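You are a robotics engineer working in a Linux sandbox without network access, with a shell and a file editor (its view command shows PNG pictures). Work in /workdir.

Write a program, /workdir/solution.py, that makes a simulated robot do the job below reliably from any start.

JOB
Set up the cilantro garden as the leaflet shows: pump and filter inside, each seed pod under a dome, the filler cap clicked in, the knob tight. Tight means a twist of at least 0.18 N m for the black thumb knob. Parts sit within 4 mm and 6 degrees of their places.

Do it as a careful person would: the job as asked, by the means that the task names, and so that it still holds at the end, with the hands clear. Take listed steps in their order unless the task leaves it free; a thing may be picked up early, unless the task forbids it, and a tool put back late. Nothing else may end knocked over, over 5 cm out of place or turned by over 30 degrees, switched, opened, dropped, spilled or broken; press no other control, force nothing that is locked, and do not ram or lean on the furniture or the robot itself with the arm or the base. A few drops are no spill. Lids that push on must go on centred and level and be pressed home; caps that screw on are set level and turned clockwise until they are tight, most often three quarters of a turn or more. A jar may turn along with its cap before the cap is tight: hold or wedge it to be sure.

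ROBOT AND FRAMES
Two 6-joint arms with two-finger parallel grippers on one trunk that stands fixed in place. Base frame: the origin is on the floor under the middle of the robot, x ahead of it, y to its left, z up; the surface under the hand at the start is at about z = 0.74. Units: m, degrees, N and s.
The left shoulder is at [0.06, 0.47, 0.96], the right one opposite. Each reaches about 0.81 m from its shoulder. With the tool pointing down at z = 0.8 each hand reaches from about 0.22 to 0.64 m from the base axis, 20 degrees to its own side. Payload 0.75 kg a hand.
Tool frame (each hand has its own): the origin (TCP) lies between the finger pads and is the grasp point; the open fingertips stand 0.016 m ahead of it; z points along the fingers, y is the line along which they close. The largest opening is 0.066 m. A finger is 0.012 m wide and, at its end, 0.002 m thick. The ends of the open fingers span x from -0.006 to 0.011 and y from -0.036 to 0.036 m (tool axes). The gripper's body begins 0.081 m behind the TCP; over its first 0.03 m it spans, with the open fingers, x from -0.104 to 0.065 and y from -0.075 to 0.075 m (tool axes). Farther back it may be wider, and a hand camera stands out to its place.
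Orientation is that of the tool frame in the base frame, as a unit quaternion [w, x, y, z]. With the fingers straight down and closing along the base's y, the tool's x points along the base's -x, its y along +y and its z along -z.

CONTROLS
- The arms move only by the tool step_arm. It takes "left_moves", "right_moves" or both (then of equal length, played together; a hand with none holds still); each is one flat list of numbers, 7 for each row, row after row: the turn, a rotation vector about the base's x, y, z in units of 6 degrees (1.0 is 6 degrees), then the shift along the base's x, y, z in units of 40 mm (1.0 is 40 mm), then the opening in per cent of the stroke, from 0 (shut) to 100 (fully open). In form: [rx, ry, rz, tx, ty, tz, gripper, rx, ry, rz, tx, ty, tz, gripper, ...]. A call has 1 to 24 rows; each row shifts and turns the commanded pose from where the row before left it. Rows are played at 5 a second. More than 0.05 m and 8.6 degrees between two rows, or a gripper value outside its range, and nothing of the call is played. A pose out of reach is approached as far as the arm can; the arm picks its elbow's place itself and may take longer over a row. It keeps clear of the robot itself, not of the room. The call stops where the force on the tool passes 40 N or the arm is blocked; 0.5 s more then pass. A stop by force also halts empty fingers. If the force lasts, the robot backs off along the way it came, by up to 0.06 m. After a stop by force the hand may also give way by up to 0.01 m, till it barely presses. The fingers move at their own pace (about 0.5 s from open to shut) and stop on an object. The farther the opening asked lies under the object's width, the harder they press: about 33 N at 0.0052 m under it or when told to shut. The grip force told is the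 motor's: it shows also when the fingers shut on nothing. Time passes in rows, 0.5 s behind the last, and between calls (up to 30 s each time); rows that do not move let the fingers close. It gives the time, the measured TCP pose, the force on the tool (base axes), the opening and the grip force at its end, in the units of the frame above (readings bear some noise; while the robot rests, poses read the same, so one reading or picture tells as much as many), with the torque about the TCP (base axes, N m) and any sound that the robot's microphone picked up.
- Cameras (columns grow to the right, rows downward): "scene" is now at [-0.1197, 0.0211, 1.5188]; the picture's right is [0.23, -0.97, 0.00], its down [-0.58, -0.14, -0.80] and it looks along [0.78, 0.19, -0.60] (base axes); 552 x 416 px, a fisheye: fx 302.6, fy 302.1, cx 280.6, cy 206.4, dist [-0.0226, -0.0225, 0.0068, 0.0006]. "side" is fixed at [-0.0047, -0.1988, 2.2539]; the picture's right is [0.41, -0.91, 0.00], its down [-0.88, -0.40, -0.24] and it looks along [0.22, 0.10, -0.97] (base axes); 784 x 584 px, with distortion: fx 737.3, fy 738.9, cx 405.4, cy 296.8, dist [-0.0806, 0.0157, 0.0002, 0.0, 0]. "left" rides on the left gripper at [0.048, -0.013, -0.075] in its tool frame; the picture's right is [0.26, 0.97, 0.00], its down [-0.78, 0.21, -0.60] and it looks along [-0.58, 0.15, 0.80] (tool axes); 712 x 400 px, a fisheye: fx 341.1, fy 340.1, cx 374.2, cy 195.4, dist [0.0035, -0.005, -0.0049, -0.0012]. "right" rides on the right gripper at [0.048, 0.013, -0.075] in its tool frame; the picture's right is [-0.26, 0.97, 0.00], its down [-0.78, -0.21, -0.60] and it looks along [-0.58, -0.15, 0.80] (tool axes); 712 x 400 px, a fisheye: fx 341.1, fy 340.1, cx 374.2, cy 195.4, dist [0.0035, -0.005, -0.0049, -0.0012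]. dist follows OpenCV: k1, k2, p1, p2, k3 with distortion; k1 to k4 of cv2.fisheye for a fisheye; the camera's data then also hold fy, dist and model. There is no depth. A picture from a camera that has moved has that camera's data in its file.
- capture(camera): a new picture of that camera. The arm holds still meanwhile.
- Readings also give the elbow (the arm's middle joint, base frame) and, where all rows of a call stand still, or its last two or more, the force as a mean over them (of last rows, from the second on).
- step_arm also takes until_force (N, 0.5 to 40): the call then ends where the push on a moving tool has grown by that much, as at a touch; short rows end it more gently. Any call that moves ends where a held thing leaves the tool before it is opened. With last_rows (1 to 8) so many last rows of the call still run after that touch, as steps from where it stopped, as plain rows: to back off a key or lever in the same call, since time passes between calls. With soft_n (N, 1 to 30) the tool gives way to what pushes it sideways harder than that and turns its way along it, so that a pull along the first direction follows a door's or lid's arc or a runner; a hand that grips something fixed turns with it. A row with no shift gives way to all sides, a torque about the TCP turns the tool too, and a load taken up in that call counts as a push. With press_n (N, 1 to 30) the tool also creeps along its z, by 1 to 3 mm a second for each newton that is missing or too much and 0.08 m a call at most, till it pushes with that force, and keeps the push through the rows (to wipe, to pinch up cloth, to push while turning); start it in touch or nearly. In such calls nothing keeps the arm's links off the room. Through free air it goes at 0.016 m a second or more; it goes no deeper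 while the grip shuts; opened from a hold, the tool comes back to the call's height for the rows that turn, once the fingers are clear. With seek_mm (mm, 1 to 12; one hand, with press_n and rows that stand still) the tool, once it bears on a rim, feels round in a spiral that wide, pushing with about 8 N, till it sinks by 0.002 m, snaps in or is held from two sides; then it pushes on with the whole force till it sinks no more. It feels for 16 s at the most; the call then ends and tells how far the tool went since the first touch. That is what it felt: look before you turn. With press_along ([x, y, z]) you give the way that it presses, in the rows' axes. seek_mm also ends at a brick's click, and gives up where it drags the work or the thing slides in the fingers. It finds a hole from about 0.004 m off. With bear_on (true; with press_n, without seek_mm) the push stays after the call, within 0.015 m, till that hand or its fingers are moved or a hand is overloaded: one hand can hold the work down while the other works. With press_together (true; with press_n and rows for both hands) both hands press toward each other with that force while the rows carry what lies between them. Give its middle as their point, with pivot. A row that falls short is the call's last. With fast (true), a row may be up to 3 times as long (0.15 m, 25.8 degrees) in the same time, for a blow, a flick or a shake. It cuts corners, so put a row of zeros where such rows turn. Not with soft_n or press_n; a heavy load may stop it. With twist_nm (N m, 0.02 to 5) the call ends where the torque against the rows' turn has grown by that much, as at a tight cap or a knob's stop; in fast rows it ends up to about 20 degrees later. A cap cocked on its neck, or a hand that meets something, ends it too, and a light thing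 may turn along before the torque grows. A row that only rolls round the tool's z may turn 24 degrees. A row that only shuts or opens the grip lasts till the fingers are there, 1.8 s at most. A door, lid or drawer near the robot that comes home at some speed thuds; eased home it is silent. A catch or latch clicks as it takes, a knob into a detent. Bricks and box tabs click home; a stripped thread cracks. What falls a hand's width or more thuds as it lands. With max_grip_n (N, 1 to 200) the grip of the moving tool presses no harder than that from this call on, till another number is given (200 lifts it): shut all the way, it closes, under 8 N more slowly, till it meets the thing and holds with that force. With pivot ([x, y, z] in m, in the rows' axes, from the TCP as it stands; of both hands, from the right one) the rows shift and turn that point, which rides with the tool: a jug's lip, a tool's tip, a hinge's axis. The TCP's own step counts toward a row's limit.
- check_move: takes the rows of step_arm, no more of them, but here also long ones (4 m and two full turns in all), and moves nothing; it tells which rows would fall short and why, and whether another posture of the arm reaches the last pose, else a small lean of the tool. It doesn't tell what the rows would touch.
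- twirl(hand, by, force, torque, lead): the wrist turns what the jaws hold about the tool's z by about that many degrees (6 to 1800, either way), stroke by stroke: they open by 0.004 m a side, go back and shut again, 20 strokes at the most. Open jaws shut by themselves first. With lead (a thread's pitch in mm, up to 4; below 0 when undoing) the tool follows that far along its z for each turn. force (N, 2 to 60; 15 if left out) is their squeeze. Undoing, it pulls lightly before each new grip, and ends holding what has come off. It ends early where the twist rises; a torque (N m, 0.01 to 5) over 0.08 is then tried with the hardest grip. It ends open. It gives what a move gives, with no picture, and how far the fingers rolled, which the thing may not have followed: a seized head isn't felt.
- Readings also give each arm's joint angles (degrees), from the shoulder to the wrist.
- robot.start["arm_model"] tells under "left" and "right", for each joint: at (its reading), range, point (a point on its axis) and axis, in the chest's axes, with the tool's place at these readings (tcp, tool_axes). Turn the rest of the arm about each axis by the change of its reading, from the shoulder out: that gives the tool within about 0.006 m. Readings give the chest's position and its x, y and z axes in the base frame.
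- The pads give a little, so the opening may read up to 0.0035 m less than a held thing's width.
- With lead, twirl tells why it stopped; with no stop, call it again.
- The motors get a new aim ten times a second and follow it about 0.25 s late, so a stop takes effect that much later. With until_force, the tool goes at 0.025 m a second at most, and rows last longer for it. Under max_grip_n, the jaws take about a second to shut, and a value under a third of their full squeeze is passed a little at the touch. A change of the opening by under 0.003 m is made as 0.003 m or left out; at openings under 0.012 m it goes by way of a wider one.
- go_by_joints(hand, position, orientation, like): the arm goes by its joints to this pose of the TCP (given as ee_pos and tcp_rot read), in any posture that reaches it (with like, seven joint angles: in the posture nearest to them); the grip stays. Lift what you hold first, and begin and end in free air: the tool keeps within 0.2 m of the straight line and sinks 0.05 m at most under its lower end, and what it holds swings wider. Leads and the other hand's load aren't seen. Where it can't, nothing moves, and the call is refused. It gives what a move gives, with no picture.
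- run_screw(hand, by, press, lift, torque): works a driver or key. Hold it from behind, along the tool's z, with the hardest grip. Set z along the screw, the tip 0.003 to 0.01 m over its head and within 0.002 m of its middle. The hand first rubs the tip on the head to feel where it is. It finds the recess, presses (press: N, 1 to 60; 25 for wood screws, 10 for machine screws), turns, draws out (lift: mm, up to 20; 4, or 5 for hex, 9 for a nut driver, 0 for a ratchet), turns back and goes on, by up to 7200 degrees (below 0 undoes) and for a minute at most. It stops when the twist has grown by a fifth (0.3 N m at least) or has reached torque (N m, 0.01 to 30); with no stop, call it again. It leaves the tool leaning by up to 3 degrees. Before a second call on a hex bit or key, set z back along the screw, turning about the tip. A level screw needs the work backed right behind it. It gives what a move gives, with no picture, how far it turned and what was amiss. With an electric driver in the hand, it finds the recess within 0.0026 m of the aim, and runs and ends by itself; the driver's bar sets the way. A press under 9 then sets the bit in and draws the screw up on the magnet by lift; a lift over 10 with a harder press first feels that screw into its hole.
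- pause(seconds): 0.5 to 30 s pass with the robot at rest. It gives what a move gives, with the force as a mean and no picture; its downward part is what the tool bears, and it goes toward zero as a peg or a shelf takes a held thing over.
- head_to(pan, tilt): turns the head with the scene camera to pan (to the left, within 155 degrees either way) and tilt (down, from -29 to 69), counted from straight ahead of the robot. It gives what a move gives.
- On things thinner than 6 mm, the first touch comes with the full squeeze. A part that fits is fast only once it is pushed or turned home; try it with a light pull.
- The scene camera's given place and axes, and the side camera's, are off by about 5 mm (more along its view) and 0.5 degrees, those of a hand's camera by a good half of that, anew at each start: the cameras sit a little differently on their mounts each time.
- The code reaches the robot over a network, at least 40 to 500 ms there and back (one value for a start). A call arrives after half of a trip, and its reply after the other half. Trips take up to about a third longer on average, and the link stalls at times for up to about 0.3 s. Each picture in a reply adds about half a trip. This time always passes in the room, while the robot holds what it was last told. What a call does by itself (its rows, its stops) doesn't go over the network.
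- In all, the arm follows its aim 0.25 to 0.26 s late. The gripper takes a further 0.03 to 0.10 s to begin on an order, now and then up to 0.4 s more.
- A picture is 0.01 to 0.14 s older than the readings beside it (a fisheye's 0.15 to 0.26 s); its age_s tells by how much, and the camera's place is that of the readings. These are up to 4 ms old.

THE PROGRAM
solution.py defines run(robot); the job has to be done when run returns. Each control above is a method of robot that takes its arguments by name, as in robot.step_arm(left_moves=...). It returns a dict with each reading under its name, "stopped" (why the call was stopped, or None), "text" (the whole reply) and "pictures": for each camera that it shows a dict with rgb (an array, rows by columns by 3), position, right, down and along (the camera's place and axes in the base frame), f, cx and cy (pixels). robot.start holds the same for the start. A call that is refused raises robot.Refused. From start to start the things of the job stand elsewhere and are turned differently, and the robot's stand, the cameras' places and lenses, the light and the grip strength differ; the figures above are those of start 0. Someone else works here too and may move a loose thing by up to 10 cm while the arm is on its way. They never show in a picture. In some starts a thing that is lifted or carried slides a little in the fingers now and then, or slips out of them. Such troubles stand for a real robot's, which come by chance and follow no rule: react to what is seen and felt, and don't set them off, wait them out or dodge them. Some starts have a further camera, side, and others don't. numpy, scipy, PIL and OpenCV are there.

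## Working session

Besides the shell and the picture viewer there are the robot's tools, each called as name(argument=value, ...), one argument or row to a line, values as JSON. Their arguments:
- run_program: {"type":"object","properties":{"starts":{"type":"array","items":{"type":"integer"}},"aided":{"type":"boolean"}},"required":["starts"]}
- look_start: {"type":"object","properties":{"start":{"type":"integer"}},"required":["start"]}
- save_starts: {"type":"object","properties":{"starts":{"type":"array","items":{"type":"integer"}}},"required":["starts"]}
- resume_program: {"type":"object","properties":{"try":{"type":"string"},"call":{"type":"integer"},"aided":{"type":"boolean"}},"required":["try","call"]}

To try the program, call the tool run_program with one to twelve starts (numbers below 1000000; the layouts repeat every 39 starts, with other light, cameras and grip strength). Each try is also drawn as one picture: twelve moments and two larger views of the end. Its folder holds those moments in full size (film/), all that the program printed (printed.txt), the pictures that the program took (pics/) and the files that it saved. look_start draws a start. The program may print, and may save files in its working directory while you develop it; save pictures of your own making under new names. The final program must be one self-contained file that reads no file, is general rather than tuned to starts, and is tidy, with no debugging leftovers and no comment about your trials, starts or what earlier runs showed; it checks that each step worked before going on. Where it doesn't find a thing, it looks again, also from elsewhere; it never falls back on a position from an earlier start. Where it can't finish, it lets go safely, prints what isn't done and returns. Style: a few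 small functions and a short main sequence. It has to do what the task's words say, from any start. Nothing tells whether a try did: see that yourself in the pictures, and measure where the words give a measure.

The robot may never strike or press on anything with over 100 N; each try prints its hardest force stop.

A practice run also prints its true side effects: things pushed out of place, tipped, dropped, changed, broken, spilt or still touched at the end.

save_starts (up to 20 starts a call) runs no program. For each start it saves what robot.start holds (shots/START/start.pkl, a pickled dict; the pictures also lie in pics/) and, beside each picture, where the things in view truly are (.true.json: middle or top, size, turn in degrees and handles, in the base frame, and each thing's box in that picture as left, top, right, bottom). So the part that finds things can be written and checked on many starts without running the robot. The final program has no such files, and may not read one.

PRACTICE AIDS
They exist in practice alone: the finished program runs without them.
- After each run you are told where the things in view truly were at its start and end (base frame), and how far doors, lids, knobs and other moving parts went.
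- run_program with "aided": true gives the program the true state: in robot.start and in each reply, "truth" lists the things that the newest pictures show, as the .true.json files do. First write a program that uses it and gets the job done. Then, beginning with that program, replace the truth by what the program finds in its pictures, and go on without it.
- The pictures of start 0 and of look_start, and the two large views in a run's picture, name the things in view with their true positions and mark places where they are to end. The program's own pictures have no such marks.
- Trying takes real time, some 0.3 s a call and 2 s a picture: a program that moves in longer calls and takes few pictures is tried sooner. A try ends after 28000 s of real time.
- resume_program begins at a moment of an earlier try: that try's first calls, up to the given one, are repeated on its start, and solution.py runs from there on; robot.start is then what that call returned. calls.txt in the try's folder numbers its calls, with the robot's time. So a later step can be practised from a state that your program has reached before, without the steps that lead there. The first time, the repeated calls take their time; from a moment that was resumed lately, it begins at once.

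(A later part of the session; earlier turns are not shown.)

```bash
cd /workdir/dev; wc -l src/*; ls ../runs | tail -20; cat src/1*; cat src/2*
```

```text
  140 src/1_geometry.py
   95 src/2_parts.py
  210 src/3_vision.py
  204 src/4_arm.py
  336 src/5_world.py
  436 src/6_moves.py
  146 src/7_tank.py
  118 src/8_main.py
 1685 total
024_start9
025_start9
026_start9
027_start2
027_start9
028_start9
029_start9
030_start9
031_start39
031_start40
031_start41
031_start42
031_start43
031_start44
031_start45
031_start46
031_start49
031_start50
031_start86
031_start87
"""Sets up the cilantro garden. Lengths are in m (shapes in mm), angles in degrees, poses are 4 x 4."""
import itertools

import cv2
import numpy as np
from numpy.linalg import inv, norm

TABLE = 0.74


# ---------------------------------------------------------------- geometry

def pose(at=(0, 0, 0), turn=(0, 0, 0)):
    T = np.eye(4)
    T[:3, :3], T[:3, 3] = cv2.Rodrigues(np.radians(np.array(turn, float)))[0], at
    return T


def spin(axis, angles):
    """Turns about one axis, for one angle or an array of them."""
    a, (i, j) = np.radians(angles), ((1, 2), (2, 0), (0, 1))[axis]
    T = np.tile(np.eye(4), np.shape(a) + (1, 1))
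    T[..., i, i] = T[..., j, j] = np.cos(a)
    T[..., j, i], T[..., i, j] = np.sin(a), -np.sin(a)
    return T


def twist(x):
    return pose(x[:3], x[3:])


def untwist(T):
    axis = np.array([T[2, 1] - T[1, 2], T[0, 2] - T[2, 0], T[1, 0] - T[0, 1]])
    return np.r_[T[:3, 3], unit(axis) * np.degrees(np.arctan2(norm(axis), np.trace(T[:3, :3]) - 1))]


def apply(T, points):
    return np.asarray(points) @ T[:3, :3].T + T[:3, 3]


def unit(v):
    return v / (norm(v, axis=-1, keepdims=True) + 1e-15)


def raised(T, height):
    return pose((0, 0, height)) @ T


def backed(T, way):
    return T @ pose((0, 0, -way))


def heading(T):
    return np.degrees(np.arctan2(T[..., 1, 0], T[..., 0, 0]))


def lean(T):
    return np.degrees(np.arccos(np.clip(T[..., 2, 2], -1, 1)))


def grid(*axes):
    return np.stack(np.meshgrid(*axes, indexing="ij"), -1).reshape(-1, len(axes))


def box(x, y, z0, z1, length, width, solid=True):
    return False, solid, x, y, z0, z1, length / 2, width / 2


def cone(x, y, z0, z1, bottom, top=None, solid=True):
    return True, solid, x, y, z0, z1, bottom / 2, (top or bottom) / 2


class Shape:
    """A solid made of boxes and cones that are added in turn, or cut away together with all above them."""

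    def __init__(self, *pieces, step=2.0, smooth=False):
        self.pieces, self.step, self.smooth = pieces, step, smooth
        self.hulls = [self.creases(*piece)[0] / 1000 for piece in pieces if piece[1]]
        points, ways = np.hstack([self.creases(*piece) for piece in pieces])
        across = np.where(np.abs(ways[:, 2:]) > 0.5, [1.0, 0, 0], [0, 0, 1.0])[:, None]
        turns = (np.arange(8)[:, None] + 0.5) * np.pi / 4
        around = across * np.cos(turns) + np.cross(ways[:, None], across) * np.sin(turns)
        inside = self.distance((points[:, None] + 0.3 * around) / 1000) < 0
        keep = (inside.sum(1) > 0) & (inside.sum(1) < (5 if smooth else 4))
        self.points, self.ways = points[keep] / 1000, ways[keep]
        self.outward = -unit((around * inside[..., None]).sum(1))[keep]
        self.low, self.high = self.points.min(0), self.points.max(0)
        cells = grid(*(np.linspace(a, b, int((b - a) / max(0.0018, step / 2500)) + 2) for a, b in zip(self.low, self.high)))
        self.skin = cells[np.abs(self.distance(cells) + 0.0006) < 0.0011]
        self.middle = self.skin.mean(0)
        self.radius = norm(self.points - self.middle, axis=1).max()

    def creases(self, is_round, _, x, y, z0, z1, a, b):
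        """Points on the edges of one piece, and the ways those edges run."""
        edges = []
        for z, r in ((z0, a), (z1, b)) if is_round else ():
            t = np.linspace(0, 2 * np.pi, int(2 * np.pi * r / self.step) + 8, endpoint=False)
            edges.append([np.c_[x + r * np.cos(t), y + r * np.sin(t), z + 0 * t], np.c_[-np.sin(t), np.cos(t), 0 * t]])
        half = np.array([a, b, (z1 - z0) / 2])
        for axis in () if is_round else range(3):
            count = max(1, int(2 * half[axis] / self.step))
            spots = np.roll(grid((2 * np.arange(count) + 1) / count - 1, (-1, 1), (-1, 1)), axis, 1)
            edges.append([[x, y, (z0 + z1) / 2] + half * spots, 0 * spots + np.eye(3)[axis]])
        return np.hstack(edges)

    def distance(self, points):
        X, Y, Z = np.moveaxis(np.asarray(points, np.float32) * 1000, -1, 0)
        out = np.full(X.shape, 1e4, np.float32)
        for is_round, solid, x, y, z0, z1, a, b in self.pieces:
            if is_round:
                d = np.sqrt((X - x) ** 2 + (Y - y) ** 2) - (a + (b - a) * np.clip((Z - z0) / (z1 - z0), 0, 1))
            else:
                d = np.maximum(np.abs(X - x) - a, np.abs(Y - y) - b)
            d = np.maximum(d, (np.maximum(z0 - Z, Z - z1) if solid else z0 - Z) - 0.001)
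            out = np.minimum(out, d) if solid else np.maximum(out, -d)
        return out / 1000

    def blocks(self, points, ways):
        steps = np.geomspace(0.0008, min(0.16, 2 * self.radius), 56)[:, None]
        return (self.distance(points[:, None] + ways[:, None] * steps) < -1e-4).any(1)

    def outline(self, eye):
        """The edges and the cones' flanks that an eye sees: points, and the ways they run."""
        edges = [[self.points, self.ways, self.outward]]
        for is_round, solid, x, y, z0, z1, a, b in self.pieces:
            e = eye * 1000 - [x, y, z0]
            cos = (a + (b - a) / (z1 - z0) * e[2]) / np.hypot(e[0], e[1])
            for sign in (-1, 1) if is_round and solid and abs(cos) < 1 else ():
                t = np.arctan2(e[1], e[0]) + sign * np.arccos(cos)
                out, count = np.array([np.cos(t), np.sin(t), 0]), max(1, int((z1 - z0) / self.step))
                flank = (b - a) * out + [0, 0, z1 - z0]
                spots = ([x, y, z0] + a * out + flank * (np.arange(count)[:, None] + 0.5) / count) / 1000
                edges.append([spots, 0 * spots + unit(flank), 0 * spots + out])
        points, ways, outward = np.hstack(edges)
        hidden = self.blocks(points + outward * 1e-4, unit(eye - points))
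        if self.smooth:
            hidden |= self.blocks(points + outward * 1e-4, unit(points - eye))
        return points[~hidden], ways[~hidden]


# ---------------------------------------------------------------- the parts

class Kind:
    """A kind of part; all figures are in mm, in its own frame.

    It looks the same at folds turns about its z, and can lie at the turns rests (usually at the first). It belongs
    at homes on the part of the kind on, sinks by depth into its seat, is pushed with push (N) and is let go drop
    above home. A grip is a point, the heading of the fingers there (0: they close along y) and the width."""

    def __init__(self, name, colours, folds, shape, on=None, homes=((0, 0, 0),), grips=(), depth=0, push=1.5, drop=0,
                 entries=(), squeeze=200, rests=((0, 0, 0),)):
        self.name, self.colours, self.shape, self.on = name, colours.split(), shape, on
        self.turns = spin(2, np.arange(folds) * 360 / folds)
        self.rests = [raised(T, -apply(T, shape.points)[:, 2].min()) for T in (pose(turn=turn) for turn in rests)]
        self.homes = [pose(np.array(home) / 1000) for home in homes]
        self.depth, self.drop, self.push, self.squeeze, self.entries = depth / 1000, drop / 1000, push, squeeze, entries
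        self.grips = [(pose(np.array(at) / 1000, (0, 0, yaw + flip)), width / 1000)
                      for *at, yaw, width in grips for flip in (0, 180)[:1 + folds % 2]]


def tipping(angle):
    """The rests of a round part: upright, on its flank at this angle, and upside down."""
    return (0, 0, 0), (angle, 0, 0), (180, 0, 0)


def entry(height, corner, tilts, aside=2.2):
    """The way into a close fit that begins at this height above home: poses, and the force at each.

    The part dips one corner in, clear of the walls by aside (below 0 for a hole that goes over a peg), slides
    that corner against the walls and comes upright along them."""
    pivot, way = pose((*np.array(corner) / 1000, 0)), np.sign(corner) * np.sign(aside)
    turn = np.array([-tilts[1], tilts[0], 0])
    return [(pose((*(-way * abs(aside) * clear / 1000), max(0, height - sunk) / 1000)) @ pivot @ pose(turn=turn * tilt) @ inv(pivot),
             np.r_[way * across, -downward])
            for sunk, clear, tilt, across, downward in ((-3, 1, 1, 0, 0), (3, 1, 1, 0, 0), (3.5, -0.3, 1, 1.2, 0.5),
                                                        (5, 0, 0, 0.8, 1.5), (6, 0, 0, 0, 2))]


def sideways(steps, edge, height):
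    """An entry along y instead of downward, with the part's edge at this y ahead and at this height."""
    frame = pose((0, edge / 1000, 0), (90, 0, 0))
    return [(raised(frame @ T @ inv(frame), height / 1000), frame[:3, :3] @ force) for T, force in steps]


ROUND = 24
FACES = (0, 0, 0), (90, 0, 0), (0, 90, 0)
HOLES = (116, -116, 60, -60)
TANK = Kind("tank", "white clear", 1, Shape(
    box(0, 0, 0, 68, 304, 119.6), box(0, 0, 66, 68, 293.4, 109, False), box(0, 0, 13, 66, 281.4, 109, False),
    box(0, 43, 13, 80, 38, 23), box(0, 44.1, 42, 80, 27, 14.7, False), box(0, -15, 13, 24, 76, 42),
    box(-12, -15, 13, 24, 45, 35, False), box(24, -15, 13, 24, 21, 35, False), step=4))
PUMP = Kind("pump", "dark", 2, Shape(box(0, 0, 0, 33, 44, 34), cone(0, 0, 33, 43.5, 9)),
            TANK, [(-12, -15, 13)], [(0, 0, z, *how) for z in (22, 27) for how in ((0, 34), (90, 44))], depth=11, push=6,
            entries=[entry(11, (22, 17), (5.5, 7))], rests=FACES)
FILTER = Kind("filter", "blue", 2, Shape(box(0, 0, 0, 37.3, 20, 34)),
              TANK, [(24, -15, 13)], [(0, 0, z, *how) for z in (24, 30) for how in ((0, 34), (90, 20))], depth=11, push=6,
              entries=[entry(11, (10, 17), (9, 6))], squeeze=15, rests=FACES)
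DECK = Kind("deck", "green", 1, Shape(
    box(0, 0, 0, 7.7, 291, 107), box(0, -7.5, 7.7, 29.3, 13, 48), box(0, 50, 0, 7.7, 40, 40, False),
    *(cone(x, 8, 0, 7.7, 34.6, solid=False) for x in HOLES),
    cone(-88, -35, 0, 7.7, 16.8, solid=False), cone(88, -35, 0, 7.7, 21.6, solid=False), step=3),
    TANK, [(0, 0, 66)], [(0, -1, z, 90, 14) for z in (17.5, 20)], depth=14, push=6,
    entries=[sideways(entry(22, (20, 0), (12, 0), -2.5), 53.5, 7), entry(2, (145.5, 53.5), (1, 2.5), 2)])
BASKET = Kind("basket", "dark", ROUND, Shape(
    cone(0, 0, 0, 34, 25, 33.4), cone(0, 0, 34, 43.8, 41), cone(0, 0, 4, 43.8, 20, 27.8, False)),
    DECK, [(x, 8, -26.3) for x in HOLES], [(0, 0, 36, 0, 41)], depth=34, drop=8, squeeze=20, rests=tipping(77))
POD = Kind("pod", "brown", ROUND, Shape(cone(0, 0, 0, 46.3, 20.6, 26.2)),
           DECK, [(x, 8, -22.7) for x in HOLES], [(0, 0, 36, 0, 25.5)], depth=40, drop=13, squeeze=15,
           rests=tipping(86.5))
DOME = Kind("dome", "clear", ROUND, Shape(
    cone(0, 0, 0, 27, 48), cone(0, 0, 27, 31, 48, 43.5), cone(0, 0, 31, 35, 43.5, 32), cone(0, 0, 35, 37.7, 32, 15),
    smooth=True), DECK, [(x, 8, 7.7) for x in HOLES], [(0, 0, 16, 0, 47.5)], depth=16, drop=1, squeeze=15,
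    entries=[entry(10, (22, 0), (9, 0), -2)], rests=tipping(90))
GAUGE = Kind("gauge", "red", ROUND, Shape(cone(0, 0, 0, 41, 16), cone(0, 0, 41, 55, 24)),
             DECK, [(-88, -35, -33.3)], [(0, 0, 46, 0, 24)], depth=41, drop=5, entries=[entry(41, (8, 0), (11, 0))],
             rests=tipping(84.5))
CAP = Kind("cap", "blue", ROUND, Shape(cone(0, 0, 0, 8, 20), cone(0, 0, 8, 19, 28.2)),
           DECK, [(88, -35, 0.5)], [(0, 0, 15, 0, 28)], depth=7.5, push=22, entries=[entry(7.2, (10, 0), (6, 0), 1.5)],
           rests=tipping(90))
POST = Kind("post", "white clear", 2, Shape(
    box(0, 0, 0, 150, 26.2, 14), box(0, 0, 150, 163.5, 18.2, 10), cone(0, 0, 163.5, 179, 5.5), step=3),
    TANK, [(0, 44.1, 42)], [(0, y, z, 90, 26) for y in (-1.5, 1.5) for z in (90, 110)] + [(0, 0, 100, 0, 14)],
    depth=38, push=6, entries=[entry(38, (13.1, 7), (7, 10))], rests=FACES[1:])
LAMP = Kind("lamp", "white", 1, Shape(
    box(0, -41.5, 0, 11, 250, 51), box(0, -0.85, 0, 14.5, 44, 30.3), box(0, 0, 0, 14.5, 19.1, 11.2, False), step=2.5),
    POST, [(0, 0, 150)], [(0, -5, 8.5, 90, 44), (-40, -41.5, 8, 0, 51), (40, -41.5, 8, 0, 51)], depth=29, push=6,
    entries=[entry(14.3, (9.6, 5.5), (7, 5), -1.5)])
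KNOB = Kind("knob", "dark", ROUND, Shape(cone(0, 0, 0, 5, 21), cone(0, 0, 5, 15.5, 30)),
            LAMP, [(0, 0, 14.5)], [(-2.5, 0, 8.5, 0, 30)], depth=15, push=3, rests=tipping(90))
BLOCK = Kind("block", "tan", 4, Shape(box(0, 0, 0, 24, 44, 44), cone(0, 0, 3, 24, 18, solid=False)))
PLATE = Kind("plate", "", 1, Shape(box(0, 0, 0, 53, 360, 1200), step=50))
KINDS = [(DECK,), (TANK,), (LAMP,), (POST,), (GAUGE,), (FILTER, CAP), (PUMP, BASKET, KNOB), (POD,), (DOME,), (BLOCK,)]
STEPS = [PUMP, FILTER, DECK, BASKET, POD, DOME, GAUGE, CAP, POST, LAMP, KNOB]
```

```bash
cd /workdir/dev; cat src/3*; cat src/4*
```

```text
# ---------------------------------------------------------------- pictures

# Colours against the table's wood, as logarithms of red / green, green / blue and green.
TONES = [("wood", 0, 0, 0), ("wood", 0.01, -0.02, -0.25), ("wood", 0, 0, 0.17), ("wood", -0.08, -0.08, 0.2),
         ("wood", 0.02, 0.02, -0.45), ("tan", -0.06, 0.01, 0.3), ("tan", -0.01, 0.11, -0.2),
         ("white", -0.26, -0.3, 0.65), ("white", -0.26, -0.32, 0.3), ("white", -0.28, -0.3, 1),
         ("clear", -0.21, -0.17, 0.25), ("dark", -0.2, -0.28, -0.55), ("dark", -0.16, -0.22, -1),
         ("dark", -0.19, -0.24, -0.2), ("brown", -0.05, -0.13, -0.45), ("brown", -0.05, -0.14, -0.1),
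         ("red", 0.7, -0.25, -0.4),
         ("green", -0.65, 0.15, 0.38), ("green", -0.5, 0.12, 0),
         ("blue", -0.55, -0.75, 0), ("blue", -0.42, -0.55, -0.5), ("blue", -0.33, -0.47, 0.05)]


class View:
    """One fisheye picture, the pose of its camera and the mask of what is not covered."""

    def __init__(self, picture):
        self.lens, self.rgb = picture, picture["rgb"]
        self.pose = np.eye(4)
        self.pose[:3] = np.c_[picture["right"], picture["down"], picture["along"], picture["position"]]
        self.pose = twist(untwist(self.pose))
        self.height, self.width = self.rgb.shape[:2]
        vivid = cv2.transform(self.soft(), np.eye(3) - 0.4 / 3)
        self.slopes = [np.int16(cv2.Sobel(vivid, cv2.CV_32F, *way, scale=16)) for way in ((1, 0), (0, 1))]
        self.grain = float(np.median(norm(self.slopes[0][::3, ::3], axis=2)))
        self.free = np.zeros((self.height, self.width), np.uint8)
        cv2.circle(self.free, (int(picture["cx"]), int(picture["cy"])), int(1.04 * picture["f"]), 1, -1)
        self.free[:3] = self.free[-3:] = self.free[:, :3] = self.free[:, -3:] = 0
        self.edge_maps = self.tones = None

    def soft(self):
        return cv2.GaussianBlur(self.rgb.astype(np.float32), (0, 0), 0.9)

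    def warp(self, angle):
        return np.polyval([*self.lens["dist"][::-1], 1], np.minimum(angle ** 2, 1.7))

    def project(self, points):
        x, y, z = np.moveaxis(apply(inv(self.pose), points), -1, 0)
        radius = np.hypot(x, y) + 1e-12
        angle = np.arctan2(radius, z)
        scale, lens = angle * self.warp(angle) / radius, self.lens
        return np.stack([lens["cx"] + lens["f"] * x * scale, lens["cy"] + lens["fy"] * y * scale], -1)

    def ground(self, pixels, z):
        """Where the rays of these pixels meet the height z."""
        flat = (np.asarray(pixels, float) - [self.lens["cx"], self.lens["cy"]]) / [self.lens["f"], self.lens["fy"]]
        angle = radius = norm(flat, axis=-1, keepdims=True)
        for _ in range(6):
            angle = radius / self.warp(angle)
        rays = np.concatenate([unit(flat) * np.sin(angle), np.cos(angle)], -1) @ self.pose[:3, :3].T
        return self.pose[:3, 3] + rays * (z - self.pose[2, 3]) / np.minimum(rays[..., 2:], -0.01)

    def sample(self, image, pixels):
        flat = np.asarray(pixels, np.float32).reshape(-1, 2)
        rows = np.resize(flat, (len(flat) // 512 + 1, 512, 2))
        values = cv2.remap(image, rows, None, cv2.INTER_LINEAR).reshape(-1, *image.shape[2:])
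        return values[:len(flat)].reshape(np.shape(pixels)[:-1] + image.shape[2:])

    def coloured(self, *names):
        """The mask of the pixels that have one of these colours."""
        if self.tones is None:
            logs = np.log(self.soft() + 8)
            warmth = logs[..., 0] - logs[..., 2]
            warm = (self.free > 0) & (warmth > 0.35) & (logs[..., 0] - logs[..., 1] < 0.5) & (logs[..., 1] > 4)
            usual = np.median(logs[warm], 0) if warm.sum() > 2000 else np.log(np.float32([128, 98, 72]))
            wood = np.float32((self.free > 0) & (np.abs(warmth - usual[0] + usual[2]) < 0.2) & (logs[..., 1] > usual[1] - 0.45))[..., None]
            near = cv2.blur(cv2.blur(np.dstack([logs * wood, wood]), (61, 61)), (61, 61))
            r, g, b = np.moveaxis(logs - (near[..., :3] + 0.002 * usual) / (near[..., 3:] + 0.002), -1, 0)
            self.tones, least = np.zeros_like(self.free), np.inf
            for k, (_, x, y, z) in enumerate(TONES):
                off = (r - g - x) ** 2 + (g - b - y) ** 2 + 0.16 * (g - z) ** 2
                self.tones[off < least], least = k, np.minimum(least, off)
        return np.uint8([tone[0] in names for tone in TONES])[self.tones]

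    def silhouette(self, shape, T):
        mask, eye = np.zeros_like(self.free), self.pose[:3, 3]
        for points in shape.hulls:
            rays = apply(T, points) - eye
            rays = unit(rays[cv2.convexHull(np.float32(rays[:, :2] / np.minimum(rays[:, 2:], -0.005)), returnPoints=False)])
            rim = rays + (np.roll(rays, -1, 0) - rays) * np.arange(8)[:, None] / 8
            cv2.fillPoly(mask, [np.int32(self.project(eye + rim.reshape(-1, 3)) * 4)], 1, shift=2)
        return mask

    def cover(self, corners):
        """Masks out the convex body with these corners."""
        share = np.linspace(0, 1, 7 if len(corners) < 20 else 1)[:, None, None, None]
        points = corners if len(share) == 1 else corners[:, None] * share + corners * (1 - share)
        hull = cv2.convexHull(np.clip(self.project(points.reshape(-1, 3)), -2000, 2000).astype(np.int32))
        cv2.fillConvexPoly(self.free, hull, 0)
        cv2.polylines(self.free, [hull], True, 0, 7)

    def contrast(self, gx, gy, a, b):
        """How plainly (0 to 1) an edge with the normal (a, b) shows in these slopes."""
        across, along = gx * a + gy * b, gy * a - gx * b
        g = np.sqrt(np.einsum("...i,...i", across, across)) - np.sqrt(np.einsum("...i,...i", along, along))
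        return np.maximum(g, 0) / (np.abs(g) + 4 * self.grain)

    def normals(self, points, ways):
        pixels = self.project(points)
        way = unit(self.project(points + ways * 1e-4) - pixels)
        return pixels, np.c_[-way[:, 1], way[:, 0]]

    def rates(self, points, frame):
        """The shift in pixels of the points for each unit of a twist in this frame."""
        axes = frame[:3, :3].T
        moves = np.concatenate([axes + 0 * points[:, None],
                                np.cross(np.radians(axes), (points - frame[:3, 3])[:, None]) * 1000], 1)
        shifts = self.project(points[:, None] + moves * 1e-5) - self.project(points)[:, None]
        return np.swapaxes(shifts, 1, 2) * ([1e5] * 3 + [1e2] * 3)

    def nearest_edges(self, pixels, normals, reach):
        """How far along each normal the picture has an edge, and how plain that is."""
        steps = np.arange(-reach - 0.5, reach + 0.6, 0.5)
        line = pixels[:, None] + normals[:, None] * steps[:, None]
        g = self.contrast(*(self.sample(s, line) for s in self.slopes), *normals.T[..., None, None])
        peaks = g[:, 1:-1] * (g[:, 1:-1] >= g[:, :-2]) * (g[:, 1:-1] > g[:, 2:])
        i, k = np.arange(len(g)), np.argmax(peaks * np.exp(-(steps[1:-1] / reach) ** 2), 1)
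        a, b, c = g[i, k], g[i, k + 1], g[i, k + 2]
        offsets = steps[k + 1] + 0.25 * np.clip((a - c) / (a - 2 * b + c - 1e-6), -1, 1)
        return offsets, np.clip(2 * peaks[i, k] - 0.4, 0, 1)

    def search(self, points, ways, frame, span, fine=2.0):
        """The twist within span that lays these edges best on the picture's."""
        if self.edge_maps is None:
            turns = np.arange(8, dtype=np.float32) * np.pi / 8
            self.edge_maps = np.array([np.uint8(255 * np.where(self.free, cv2.GaussianBlur(self.contrast(
                *self.slopes, np.cos(t), np.sin(t)), (0, 0), 0.8), 0.15)) for t in turns])
        some = np.linspace(0, len(points) - 1, min(200, len(points))).astype(int)
        (pixels, normals), rates = self.normals(points[some], ways[some]), self.rates(points[some], frame)
        counts = np.ceil(np.array(span) * np.sqrt((rates ** 2).sum(1).mean(0)) / fine).astype(int)
        twists = grid(*(np.linspace(-a, a, 2 * n + 1) for a, n in zip(span, counts)))
        kinds, scores = np.round(np.arctan2(normals[:, 1], normals[:, 0]) * 8 / np.pi).astype(int) % 8, []
        for batch in np.array_split(twists, len(twists) // 2000 + 1):
            u, v = (np.clip(batch @ rates[:, k].T + pixels[:, k] + 0.5, 0, size - 1).astype(int)
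                    for k, size in enumerate((self.width, self.height)))
            scores.append(self.edge_maps[kinds, v, u].mean(1))
        return twists[np.argmax(np.concatenate(scores))]

    def edges(self, shape, T, hidden=None):
        """The edges of a shape at T that should show, in the base frame."""
        points, ways = shape.outline(apply(inv(T), self.pose[:3, 3]))
        points, ways = apply(T, points), ways @ T[:3, :3].T
        shown = self.sample(self.free, self.project(points)) > 0
        if hidden:
            shown[shown] = ~hidden(points[shown], self.pose[:3, 3])
        return points[shown], ways[shown]

    def fit(self, shape, T, doubt, span=None, hidden=None, frame=None, reaches=(4, 3, 2, 2, 1.5)):
        """Moves a shape onto its edges in the picture, by a twist in frame that stays near doubt.

        Gives the pose, the share of its edges that were found and the information matrix."""
        frame = pose(T[:3, 3]) if frame is None else frame
        prior, x = (np.array(doubt) + 1e-7) ** -2, np.zeros(6)
        for k, reach in enumerate(((None,) if span else ()) + reaches):
            move = frame @ twist(x) @ inv(frame)
            if k in (0, 1 if span else 0, 3):
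                points, ways = self.edges(shape, move @ T, hidden)
                points, ways = apply(inv(move), points), ways @ move[:3, :3]
            if len(points) < 12:
                return T, 0.0, np.zeros((6, 6))
            if reach is None:
                x = self.search(points, ways, frame, span)
                continue
            pixels, normals = self.normals(apply(move, points), ways @ move[:3, :3].T)
            offsets, plain = self.nearest_edges(pixels, normals, reach)
            J, step = np.einsum("ni,nij->nj", normals, self.rates(apply(move, points), frame @ pose(x[:3]))), np.zeros(6)
            for _ in range(4):
                weighted = J.T * plain / (4 + ((offsets - J @ step) * 6 / reach) ** 2)
                step = np.linalg.solve(weighted @ J + np.diag(prior), weighted @ offsets - prior * x)
            x = x + step
        return frame @ twist(x) @ inv(frame) @ T, np.mean(plain * (np.abs(offsets - J @ step) < 1)), weighted @ J


FINGER_EDGE = np.array([[14.8, 17.8, -19], [8.4, 0.15, 16.5], [-1.7, -0.15, 15.5], [-16.3, 4.1, -25.1]]) / 1000
FINGER = np.array([[8.4, 0, 16.5], [-1.7, 0, 15.5], [8.4, 2, 16.5], [-1.7, 2, 15.5],
                   [20, 5, -38], [-25, 6.5, -50], [20, 33, -48], [-25, 30, -50]]) / 1000
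KNUCKLE = np.array([[x, y, z] for y in (6, 33) for x, z in (
    (19, -39), (27, -42), (31, -47), (30, -55), (20, -60), (24, -80), (-25, -80), (-25, -50))]) / 1000


def both_fingers(points, gap):
    return [(points + [0, gap / 2, 0]) * [1, sign, 1] for sign in (-1, 1)]


class FingerEdges:
    def __init__(self, gap):
        corners = np.array(both_fingers(FINGER_EDGE, gap))
        sides = np.diff(corners, axis=1)[:, :, None]
        self.points = (corners[:, :-1, None] + sides * np.linspace(0.1, 0.9, 16)[:, None]).reshape(-1, 3)
        self.ways = np.repeat(unit(sides), 16, 2).reshape(-1, 3)

    def outline(self, _):
        return self.points, self.ways


def nominal_mount(side):
    s = SIGN[side]
    return twist(untwist(np.array([[0.2563 * s, -0.7756, -0.5769, 0.0483], [0.9666, 0.2059 * s, 0.1526 * s, -0.0128 * s],
                                   [0, -0.5967, 0.8025, -0.0745], [0, 0, 0, 1]])))


def true_mount(picture, side, gap):
    """The hand camera's pose in the frame of the fingers, from where they show in its picture."""
    view = View(picture)
    view.pose = nominal_mount(side)
    fingers, _, _ = view.fit(FingerEdges(gap), np.eye(4), [0.004] * 3 + [0.3] * 3, [0.009] * 3 + [0] * 3,
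                             frame=pose(view.pose[:3, 3]), reaches=(3, 2, 2, 1.5))
    return inv(fingers) @ view.pose


# ---------------------------------------------------------------- arms

SIGN = {"left": 1, "right": -1}
UPPER_ARM, FOREARM, WRIST = np.array([0.0595, 0, 0.3]), 0.3, 0.2
LOWEST = np.array([-130, -95, 14, -110, 12, -168])
HIGHEST = np.array([130, 66, 165, 110, 120, 168])
FRICTION, FRICTION_BY_REACH = np.array([0.24, 0.1, 0.34, 0.12, 0.1, 0.24]), np.array([0, 1.38, 0, 0, 0, 0])
SAG = np.array([0, 1.1, 1.1, 0, 0, 0])
STIFFNESS = np.array([80, 170, 225, 44, 87, 25])
DOUBT = np.array([0.8] * 3 + [2.0] * 3 + [0.001] * 3 + [0.3] * 3 + [0.002] * 3)
OPEN = 0.066
PAD, TIP = pose((0.003, 0, 0.011)), pose((0.003, 0, 0.016))
BODY = np.vstack([grid((-35, 0, 35), np.linspace(-75, 75, 7), (-81, -115)),
                  grid((-104, -80, -55), (-35, -12, 12, 35), (-81, -110, -140)),
                  grid((45, 65), (-30, 0, 30), (-65, -90, -115)),
                  grid((-40, 0, 40), (-40, 0, 40), (-150, -190, -230))]) / 1000


def shoulder(side):
    return np.array([0.06, 0.47 * SIGN[side], 0.96])


def forward(side, q):
    waist = spin(2, q[..., 0])
    forearm = waist @ spin(1, q[..., 1] + q[..., 2])
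    T = forearm @ spin(2, q[..., 3]) @ spin(1, q[..., 4]) @ spin(2, q[..., 5])
    elbow = shoulder(side) + (waist @ spin(1, q[..., 1]))[..., :3, :3] @ UPPER_ARM
    T[..., :3, 3] = elbow + forearm[..., :3, 2] * FOREARM + T[..., :3, 2] * WRIST
    return T


def backward(side, T):
    x, y, z = np.moveaxis(T[..., :3, 3] - T[..., :3, 2] * WRIST - shoulder(side), -1, 0)
    upper, offset = norm(UPPER_ARM), np.arctan2(UPPER_ARM[0], UPPER_ARM[2])
    bend = np.arccos(np.clip((x * x + y * y + z * z - upper ** 2 - FOREARM ** 2) / (2 * upper * FOREARM), -1, 1))
    slope = np.arctan2(np.hypot(x, y), z) - np.arctan2(FOREARM * np.sin(bend), upper + FOREARM * np.cos(bend))
    q = np.degrees([np.arctan2(y, x), slope - offset, bend + offset])
    W = spin(1, -q[1] - q[2]) @ spin(2, -q[0]) @ T
    wrist = np.degrees([np.arctan2(W[..., 1, 2], W[..., 0, 2]), np.radians(lean(W)),
                        np.arctan2(W[..., 2, 1], -W[..., 2, 0])])
    return np.moveaxis(np.concatenate([q, wrist]), 0, -1)


def give(side, q, force):
    """How far the joints' aims have to lead them for the tool to push with this force."""
    levers = (forward(side, q + 0.01 * np.eye(6)) - forward(side, q))[:, :3, 3] / np.radians(0.01)
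    return np.degrees(levers @ force / STIFFNESS)


def down(at, yaw=0, pitch=0):
    """The tool pointing down at a place, its fingers swung out by pitch toward the direction yaw."""
    return pose(at) @ spin(2, yaw) @ spin(1, 180 - np.asarray(pitch))


def hand_points(gap):
    """Points all over the gripper, in the tool's frame."""
    tip, base = (np.vstack([c, (c + c[[1, 3, 0, 2]]) / 2]) for c in (FINGER[:4], FINGER[4:]))
    finger = tip + (base - tip) * np.linspace(0, 1, 10)[:, None, None]
    return np.vstack(both_fingers(np.vstack([*finger, KNUCKLE]), gap) + [BODY])


def carried(T, points):
    """The points at each of many poses."""
    return points @ np.swapaxes(T[..., :3, :3], -1, -2) + T[..., None, :3, 3]


class Arm:
    """One arm, with the errors of its readings: six joint offsets, a tool offset and a base offset."""

    def __init__(self, robot, side):
        self.robot, self.side = robot, side
        self.errors, self.doubt, self.lead = np.zeros(15), DOUBT, np.zeros(6)
        self.opening, self.parked, self.clicked = 100.0, True, False
        self.meant = self.push = None
        self.axis = np.array([0, 0, -1.0])
        self.load = self.held = self.width = None
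        self.note(robot.start)
        self.mount = true_mount(robot.start["pictures"][side], side, self.gap)

    def note(self, reply):
        w, *axis = reply[self.side + "_tcp_rot"]
        turn = unit(np.array(axis)) * 2 * np.degrees(np.arctan2(norm(axis), w))
        self.q = backward(self.side, pose(reply[self.side + "_ee_pos"], turn))
        self.gap, self.reply = reply[self.side + "_finger_gap"], reply
        if self.push is None or reply.get("stopped"):
            self.meant, self.push = self.q, None
        if reply.get("stopped"):
            self.axis = forward(self.side, self.q)[:3, 2]
        self.clicked |= "snap" in str(reply.get("heard"))
        self.force = np.array(reply.get(self.side + "_mean force") or reply[self.side + "_force"])
        return reply

    def hand(self, q=None, errors=None):
        """Where the tool truly is at these joint readings."""
        q, e = self.q if q is None else q, self.errors if errors is None else errors
        return pose(e[12:]) @ forward(self.side, q + e[:6]) @ twist(e[6:12])

    def camera(self, q, errors=None):
        return self.hand(q, errors) @ self.mount

    def joints(self, T):
        e = self.errors
        return backward(self.side, pose(-e[12:]) @ T @ inv(twist(e[6:12]))) - e[:6]

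    def play(self, path, pushes=None, **options):
        """Plays joint places as rows. A joint's aim leads it by its friction, so that it arrives.

        With pushes, the tool is in touch and pushes with these forces; its aim then does not follow the readings."""
        def aim(q, push):
            return forward(self.side, q + self.lead + (0 if push is None else give(self.side, q, push)))
        last, rows = self.meant, []
        old = aim(last, self.push)
        for q, self.push in zip(path, pushes or [None] * len(path)):
            friction = FRICTION + FRICTION_BY_REACH * norm((backed(forward(self.side, q), WRIST)[:3, 3] - shoulder(self.side))[:2])
            moved = np.abs(q - last) > np.where((q - last) * self.lead > 0, 0, 0.03 + friction / 12)
            self.lead, last = np.where(moved, np.sign(q - last) * friction, self.lead), np.where(moved, q, last)
            new = aim(last, self.push)
            row = np.r_[untwist(new @ inv(old))[3:] / 6, (new - old)[:3, 3] / 0.04]
            count = int(max(norm(row[:3]) / 1.4, norm(row[3:]) / 1.2)) + 1
            rows += [[*row / count, self.opening]] * count
            old, self.meant = new, last
        return self.send(rows, **options)

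    def send(self, rows, **options):
        for row in rows:
            self.axis = apply(pose(turn=np.multiply(row[:3], 6)), self.axis)
        for k in range(0, len(rows), 24):
            moves = {self.side + "_moves": [float(x) for x in np.ravel(rows[k:k + 24])]}
            if self.note(self.robot.step_arm(**moves, **options))["stopped"]:
                break
        return self.reply["stopped"]

    def rows(self, way, pace=0.04):
        """The joint places way(0) to way(1) in steps of at most pace, easing off at the end."""
        shares = np.linspace(0, 1, 25)
        T = forward(self.side, np.array([way(t) for t in shares]))
        steps = [max(norm((b - a)[:3, 3]) / pace, norm(untwist(inv(a) @ b)[3:]) / min(7, 1200 * pace))
                 for a, b in zip(T, T[1:])]
        length = np.r_[0, np.cumsum(steps)]
        marks = np.linspace(0, length[-1], int(length[-1]) + 2)[1:]
        if length[-1] * pace > 0.02:
            marks = np.r_[marks[:-1], length[-1] - 0.2 * marks[0], length[-1]]
        return [way(t) for t in np.interp(marks, length, shares)]

    def straight(self, start, end, pace=0.025):
        x = untwist(inv(start) @ end)
        return self.rows(lambda t: self.joints(start @ twist(x * t)), pace)

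    def curved(self, start, end, bow=0.0):
        """The way by the joints between two poses. It does not sag, and bows up and toward the shoulder by bow."""
        first, last = self.joints(start), self.joints(end)

        def way(t):
            T = self.hand(first + (last - first) * t)
            inward = unit((shoulder(self.side) - T[:3, 3]) * [1, 1, 0]) + [0, 0, 0.5]
            T = raised(T, max(0, start[2, 3] + (end - start)[2, 3] * t - T[2, 3]))
            return self.joints(pose(inward * bow * np.sin(np.pi * t)) @ T)
        return self.rows(way)

    def line(self, *poses, pace=0.025, **options):
        starts = (self.hand(self.meant),) + poses
        return self.play(sum((self.straight(a, b, pace) for a, b in zip(starts, poses)), []), **options)

    def work(self, *steps, pace=0.003, **options):
        """Goes through poses in touch with something; each step is a pose and the force to push with there."""
        path, pushes, start = [], [np.zeros(3) if self.push is None else self.push], self.hand(self.meant)
        for T, force in steps:
            rows = self.straight(start, T, pace)
            rows += rows[-1:] * int(norm(force - pushes[-1]) / 5 + 1)
            pushes += [*np.linspace(pushes[-1], force, len(rows))[1:], np.array(force, float)]
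            path, start = path + rows, T
        return self.play(path, pushes[1:], **options)

    def settle(self, T, within=0.001, tries=3):
        for _ in range(tries):
            now = self.hand()
            if norm((T - now)[:3, 3] * [1, 1, 0.6]) < within and norm(untwist(inv(now) @ T)[3:]) < within * 800:
                break
            self.line(T)

    def anchor(self):
        """Gives the arm its aim anew, so that the aim's axis is known: round it, the wrist alone can roll."""
        aim = forward(self.side, self.q - SAG)
        half, self.axis = cv2.Rodrigues(aim[:3, :3])[0].ravel() / 2, aim[:3, 2]
        self.note(self.robot.go_by_joints(hand=self.side, position=aim[:3, 3].tolist(),
                                          orientation=np.r_[np.cos(norm(half)), unit(half) * np.sin(norm(half))].tolist()))

    def roll(self, angle, step, **options):
        count, self.push = int(abs(angle) / step) + 1, None
        return self.send([[*self.axis * angle / count / 6, 0, 0, 0, self.opening]] * count, **options)

    def torque(self):
        """The twist with which the tool turns its load clockwise."""
        return -np.array(self.reply[self.side + "_torque"]) @ self.hand()[:3, 2]

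    def shift(self, way, count=1, **options):
        """Moves the aim by this much, wherever the tool has got to."""
        return self.send([[0, 0, 0, *np.array(way) / count / 0.04, self.opening]] * count, **options)

    def spread(self, gap, **options):
        self.opening = float(np.clip(100 * gap / OPEN, 0, 100))
        return self.shift((0, 0, 0), **options)
```

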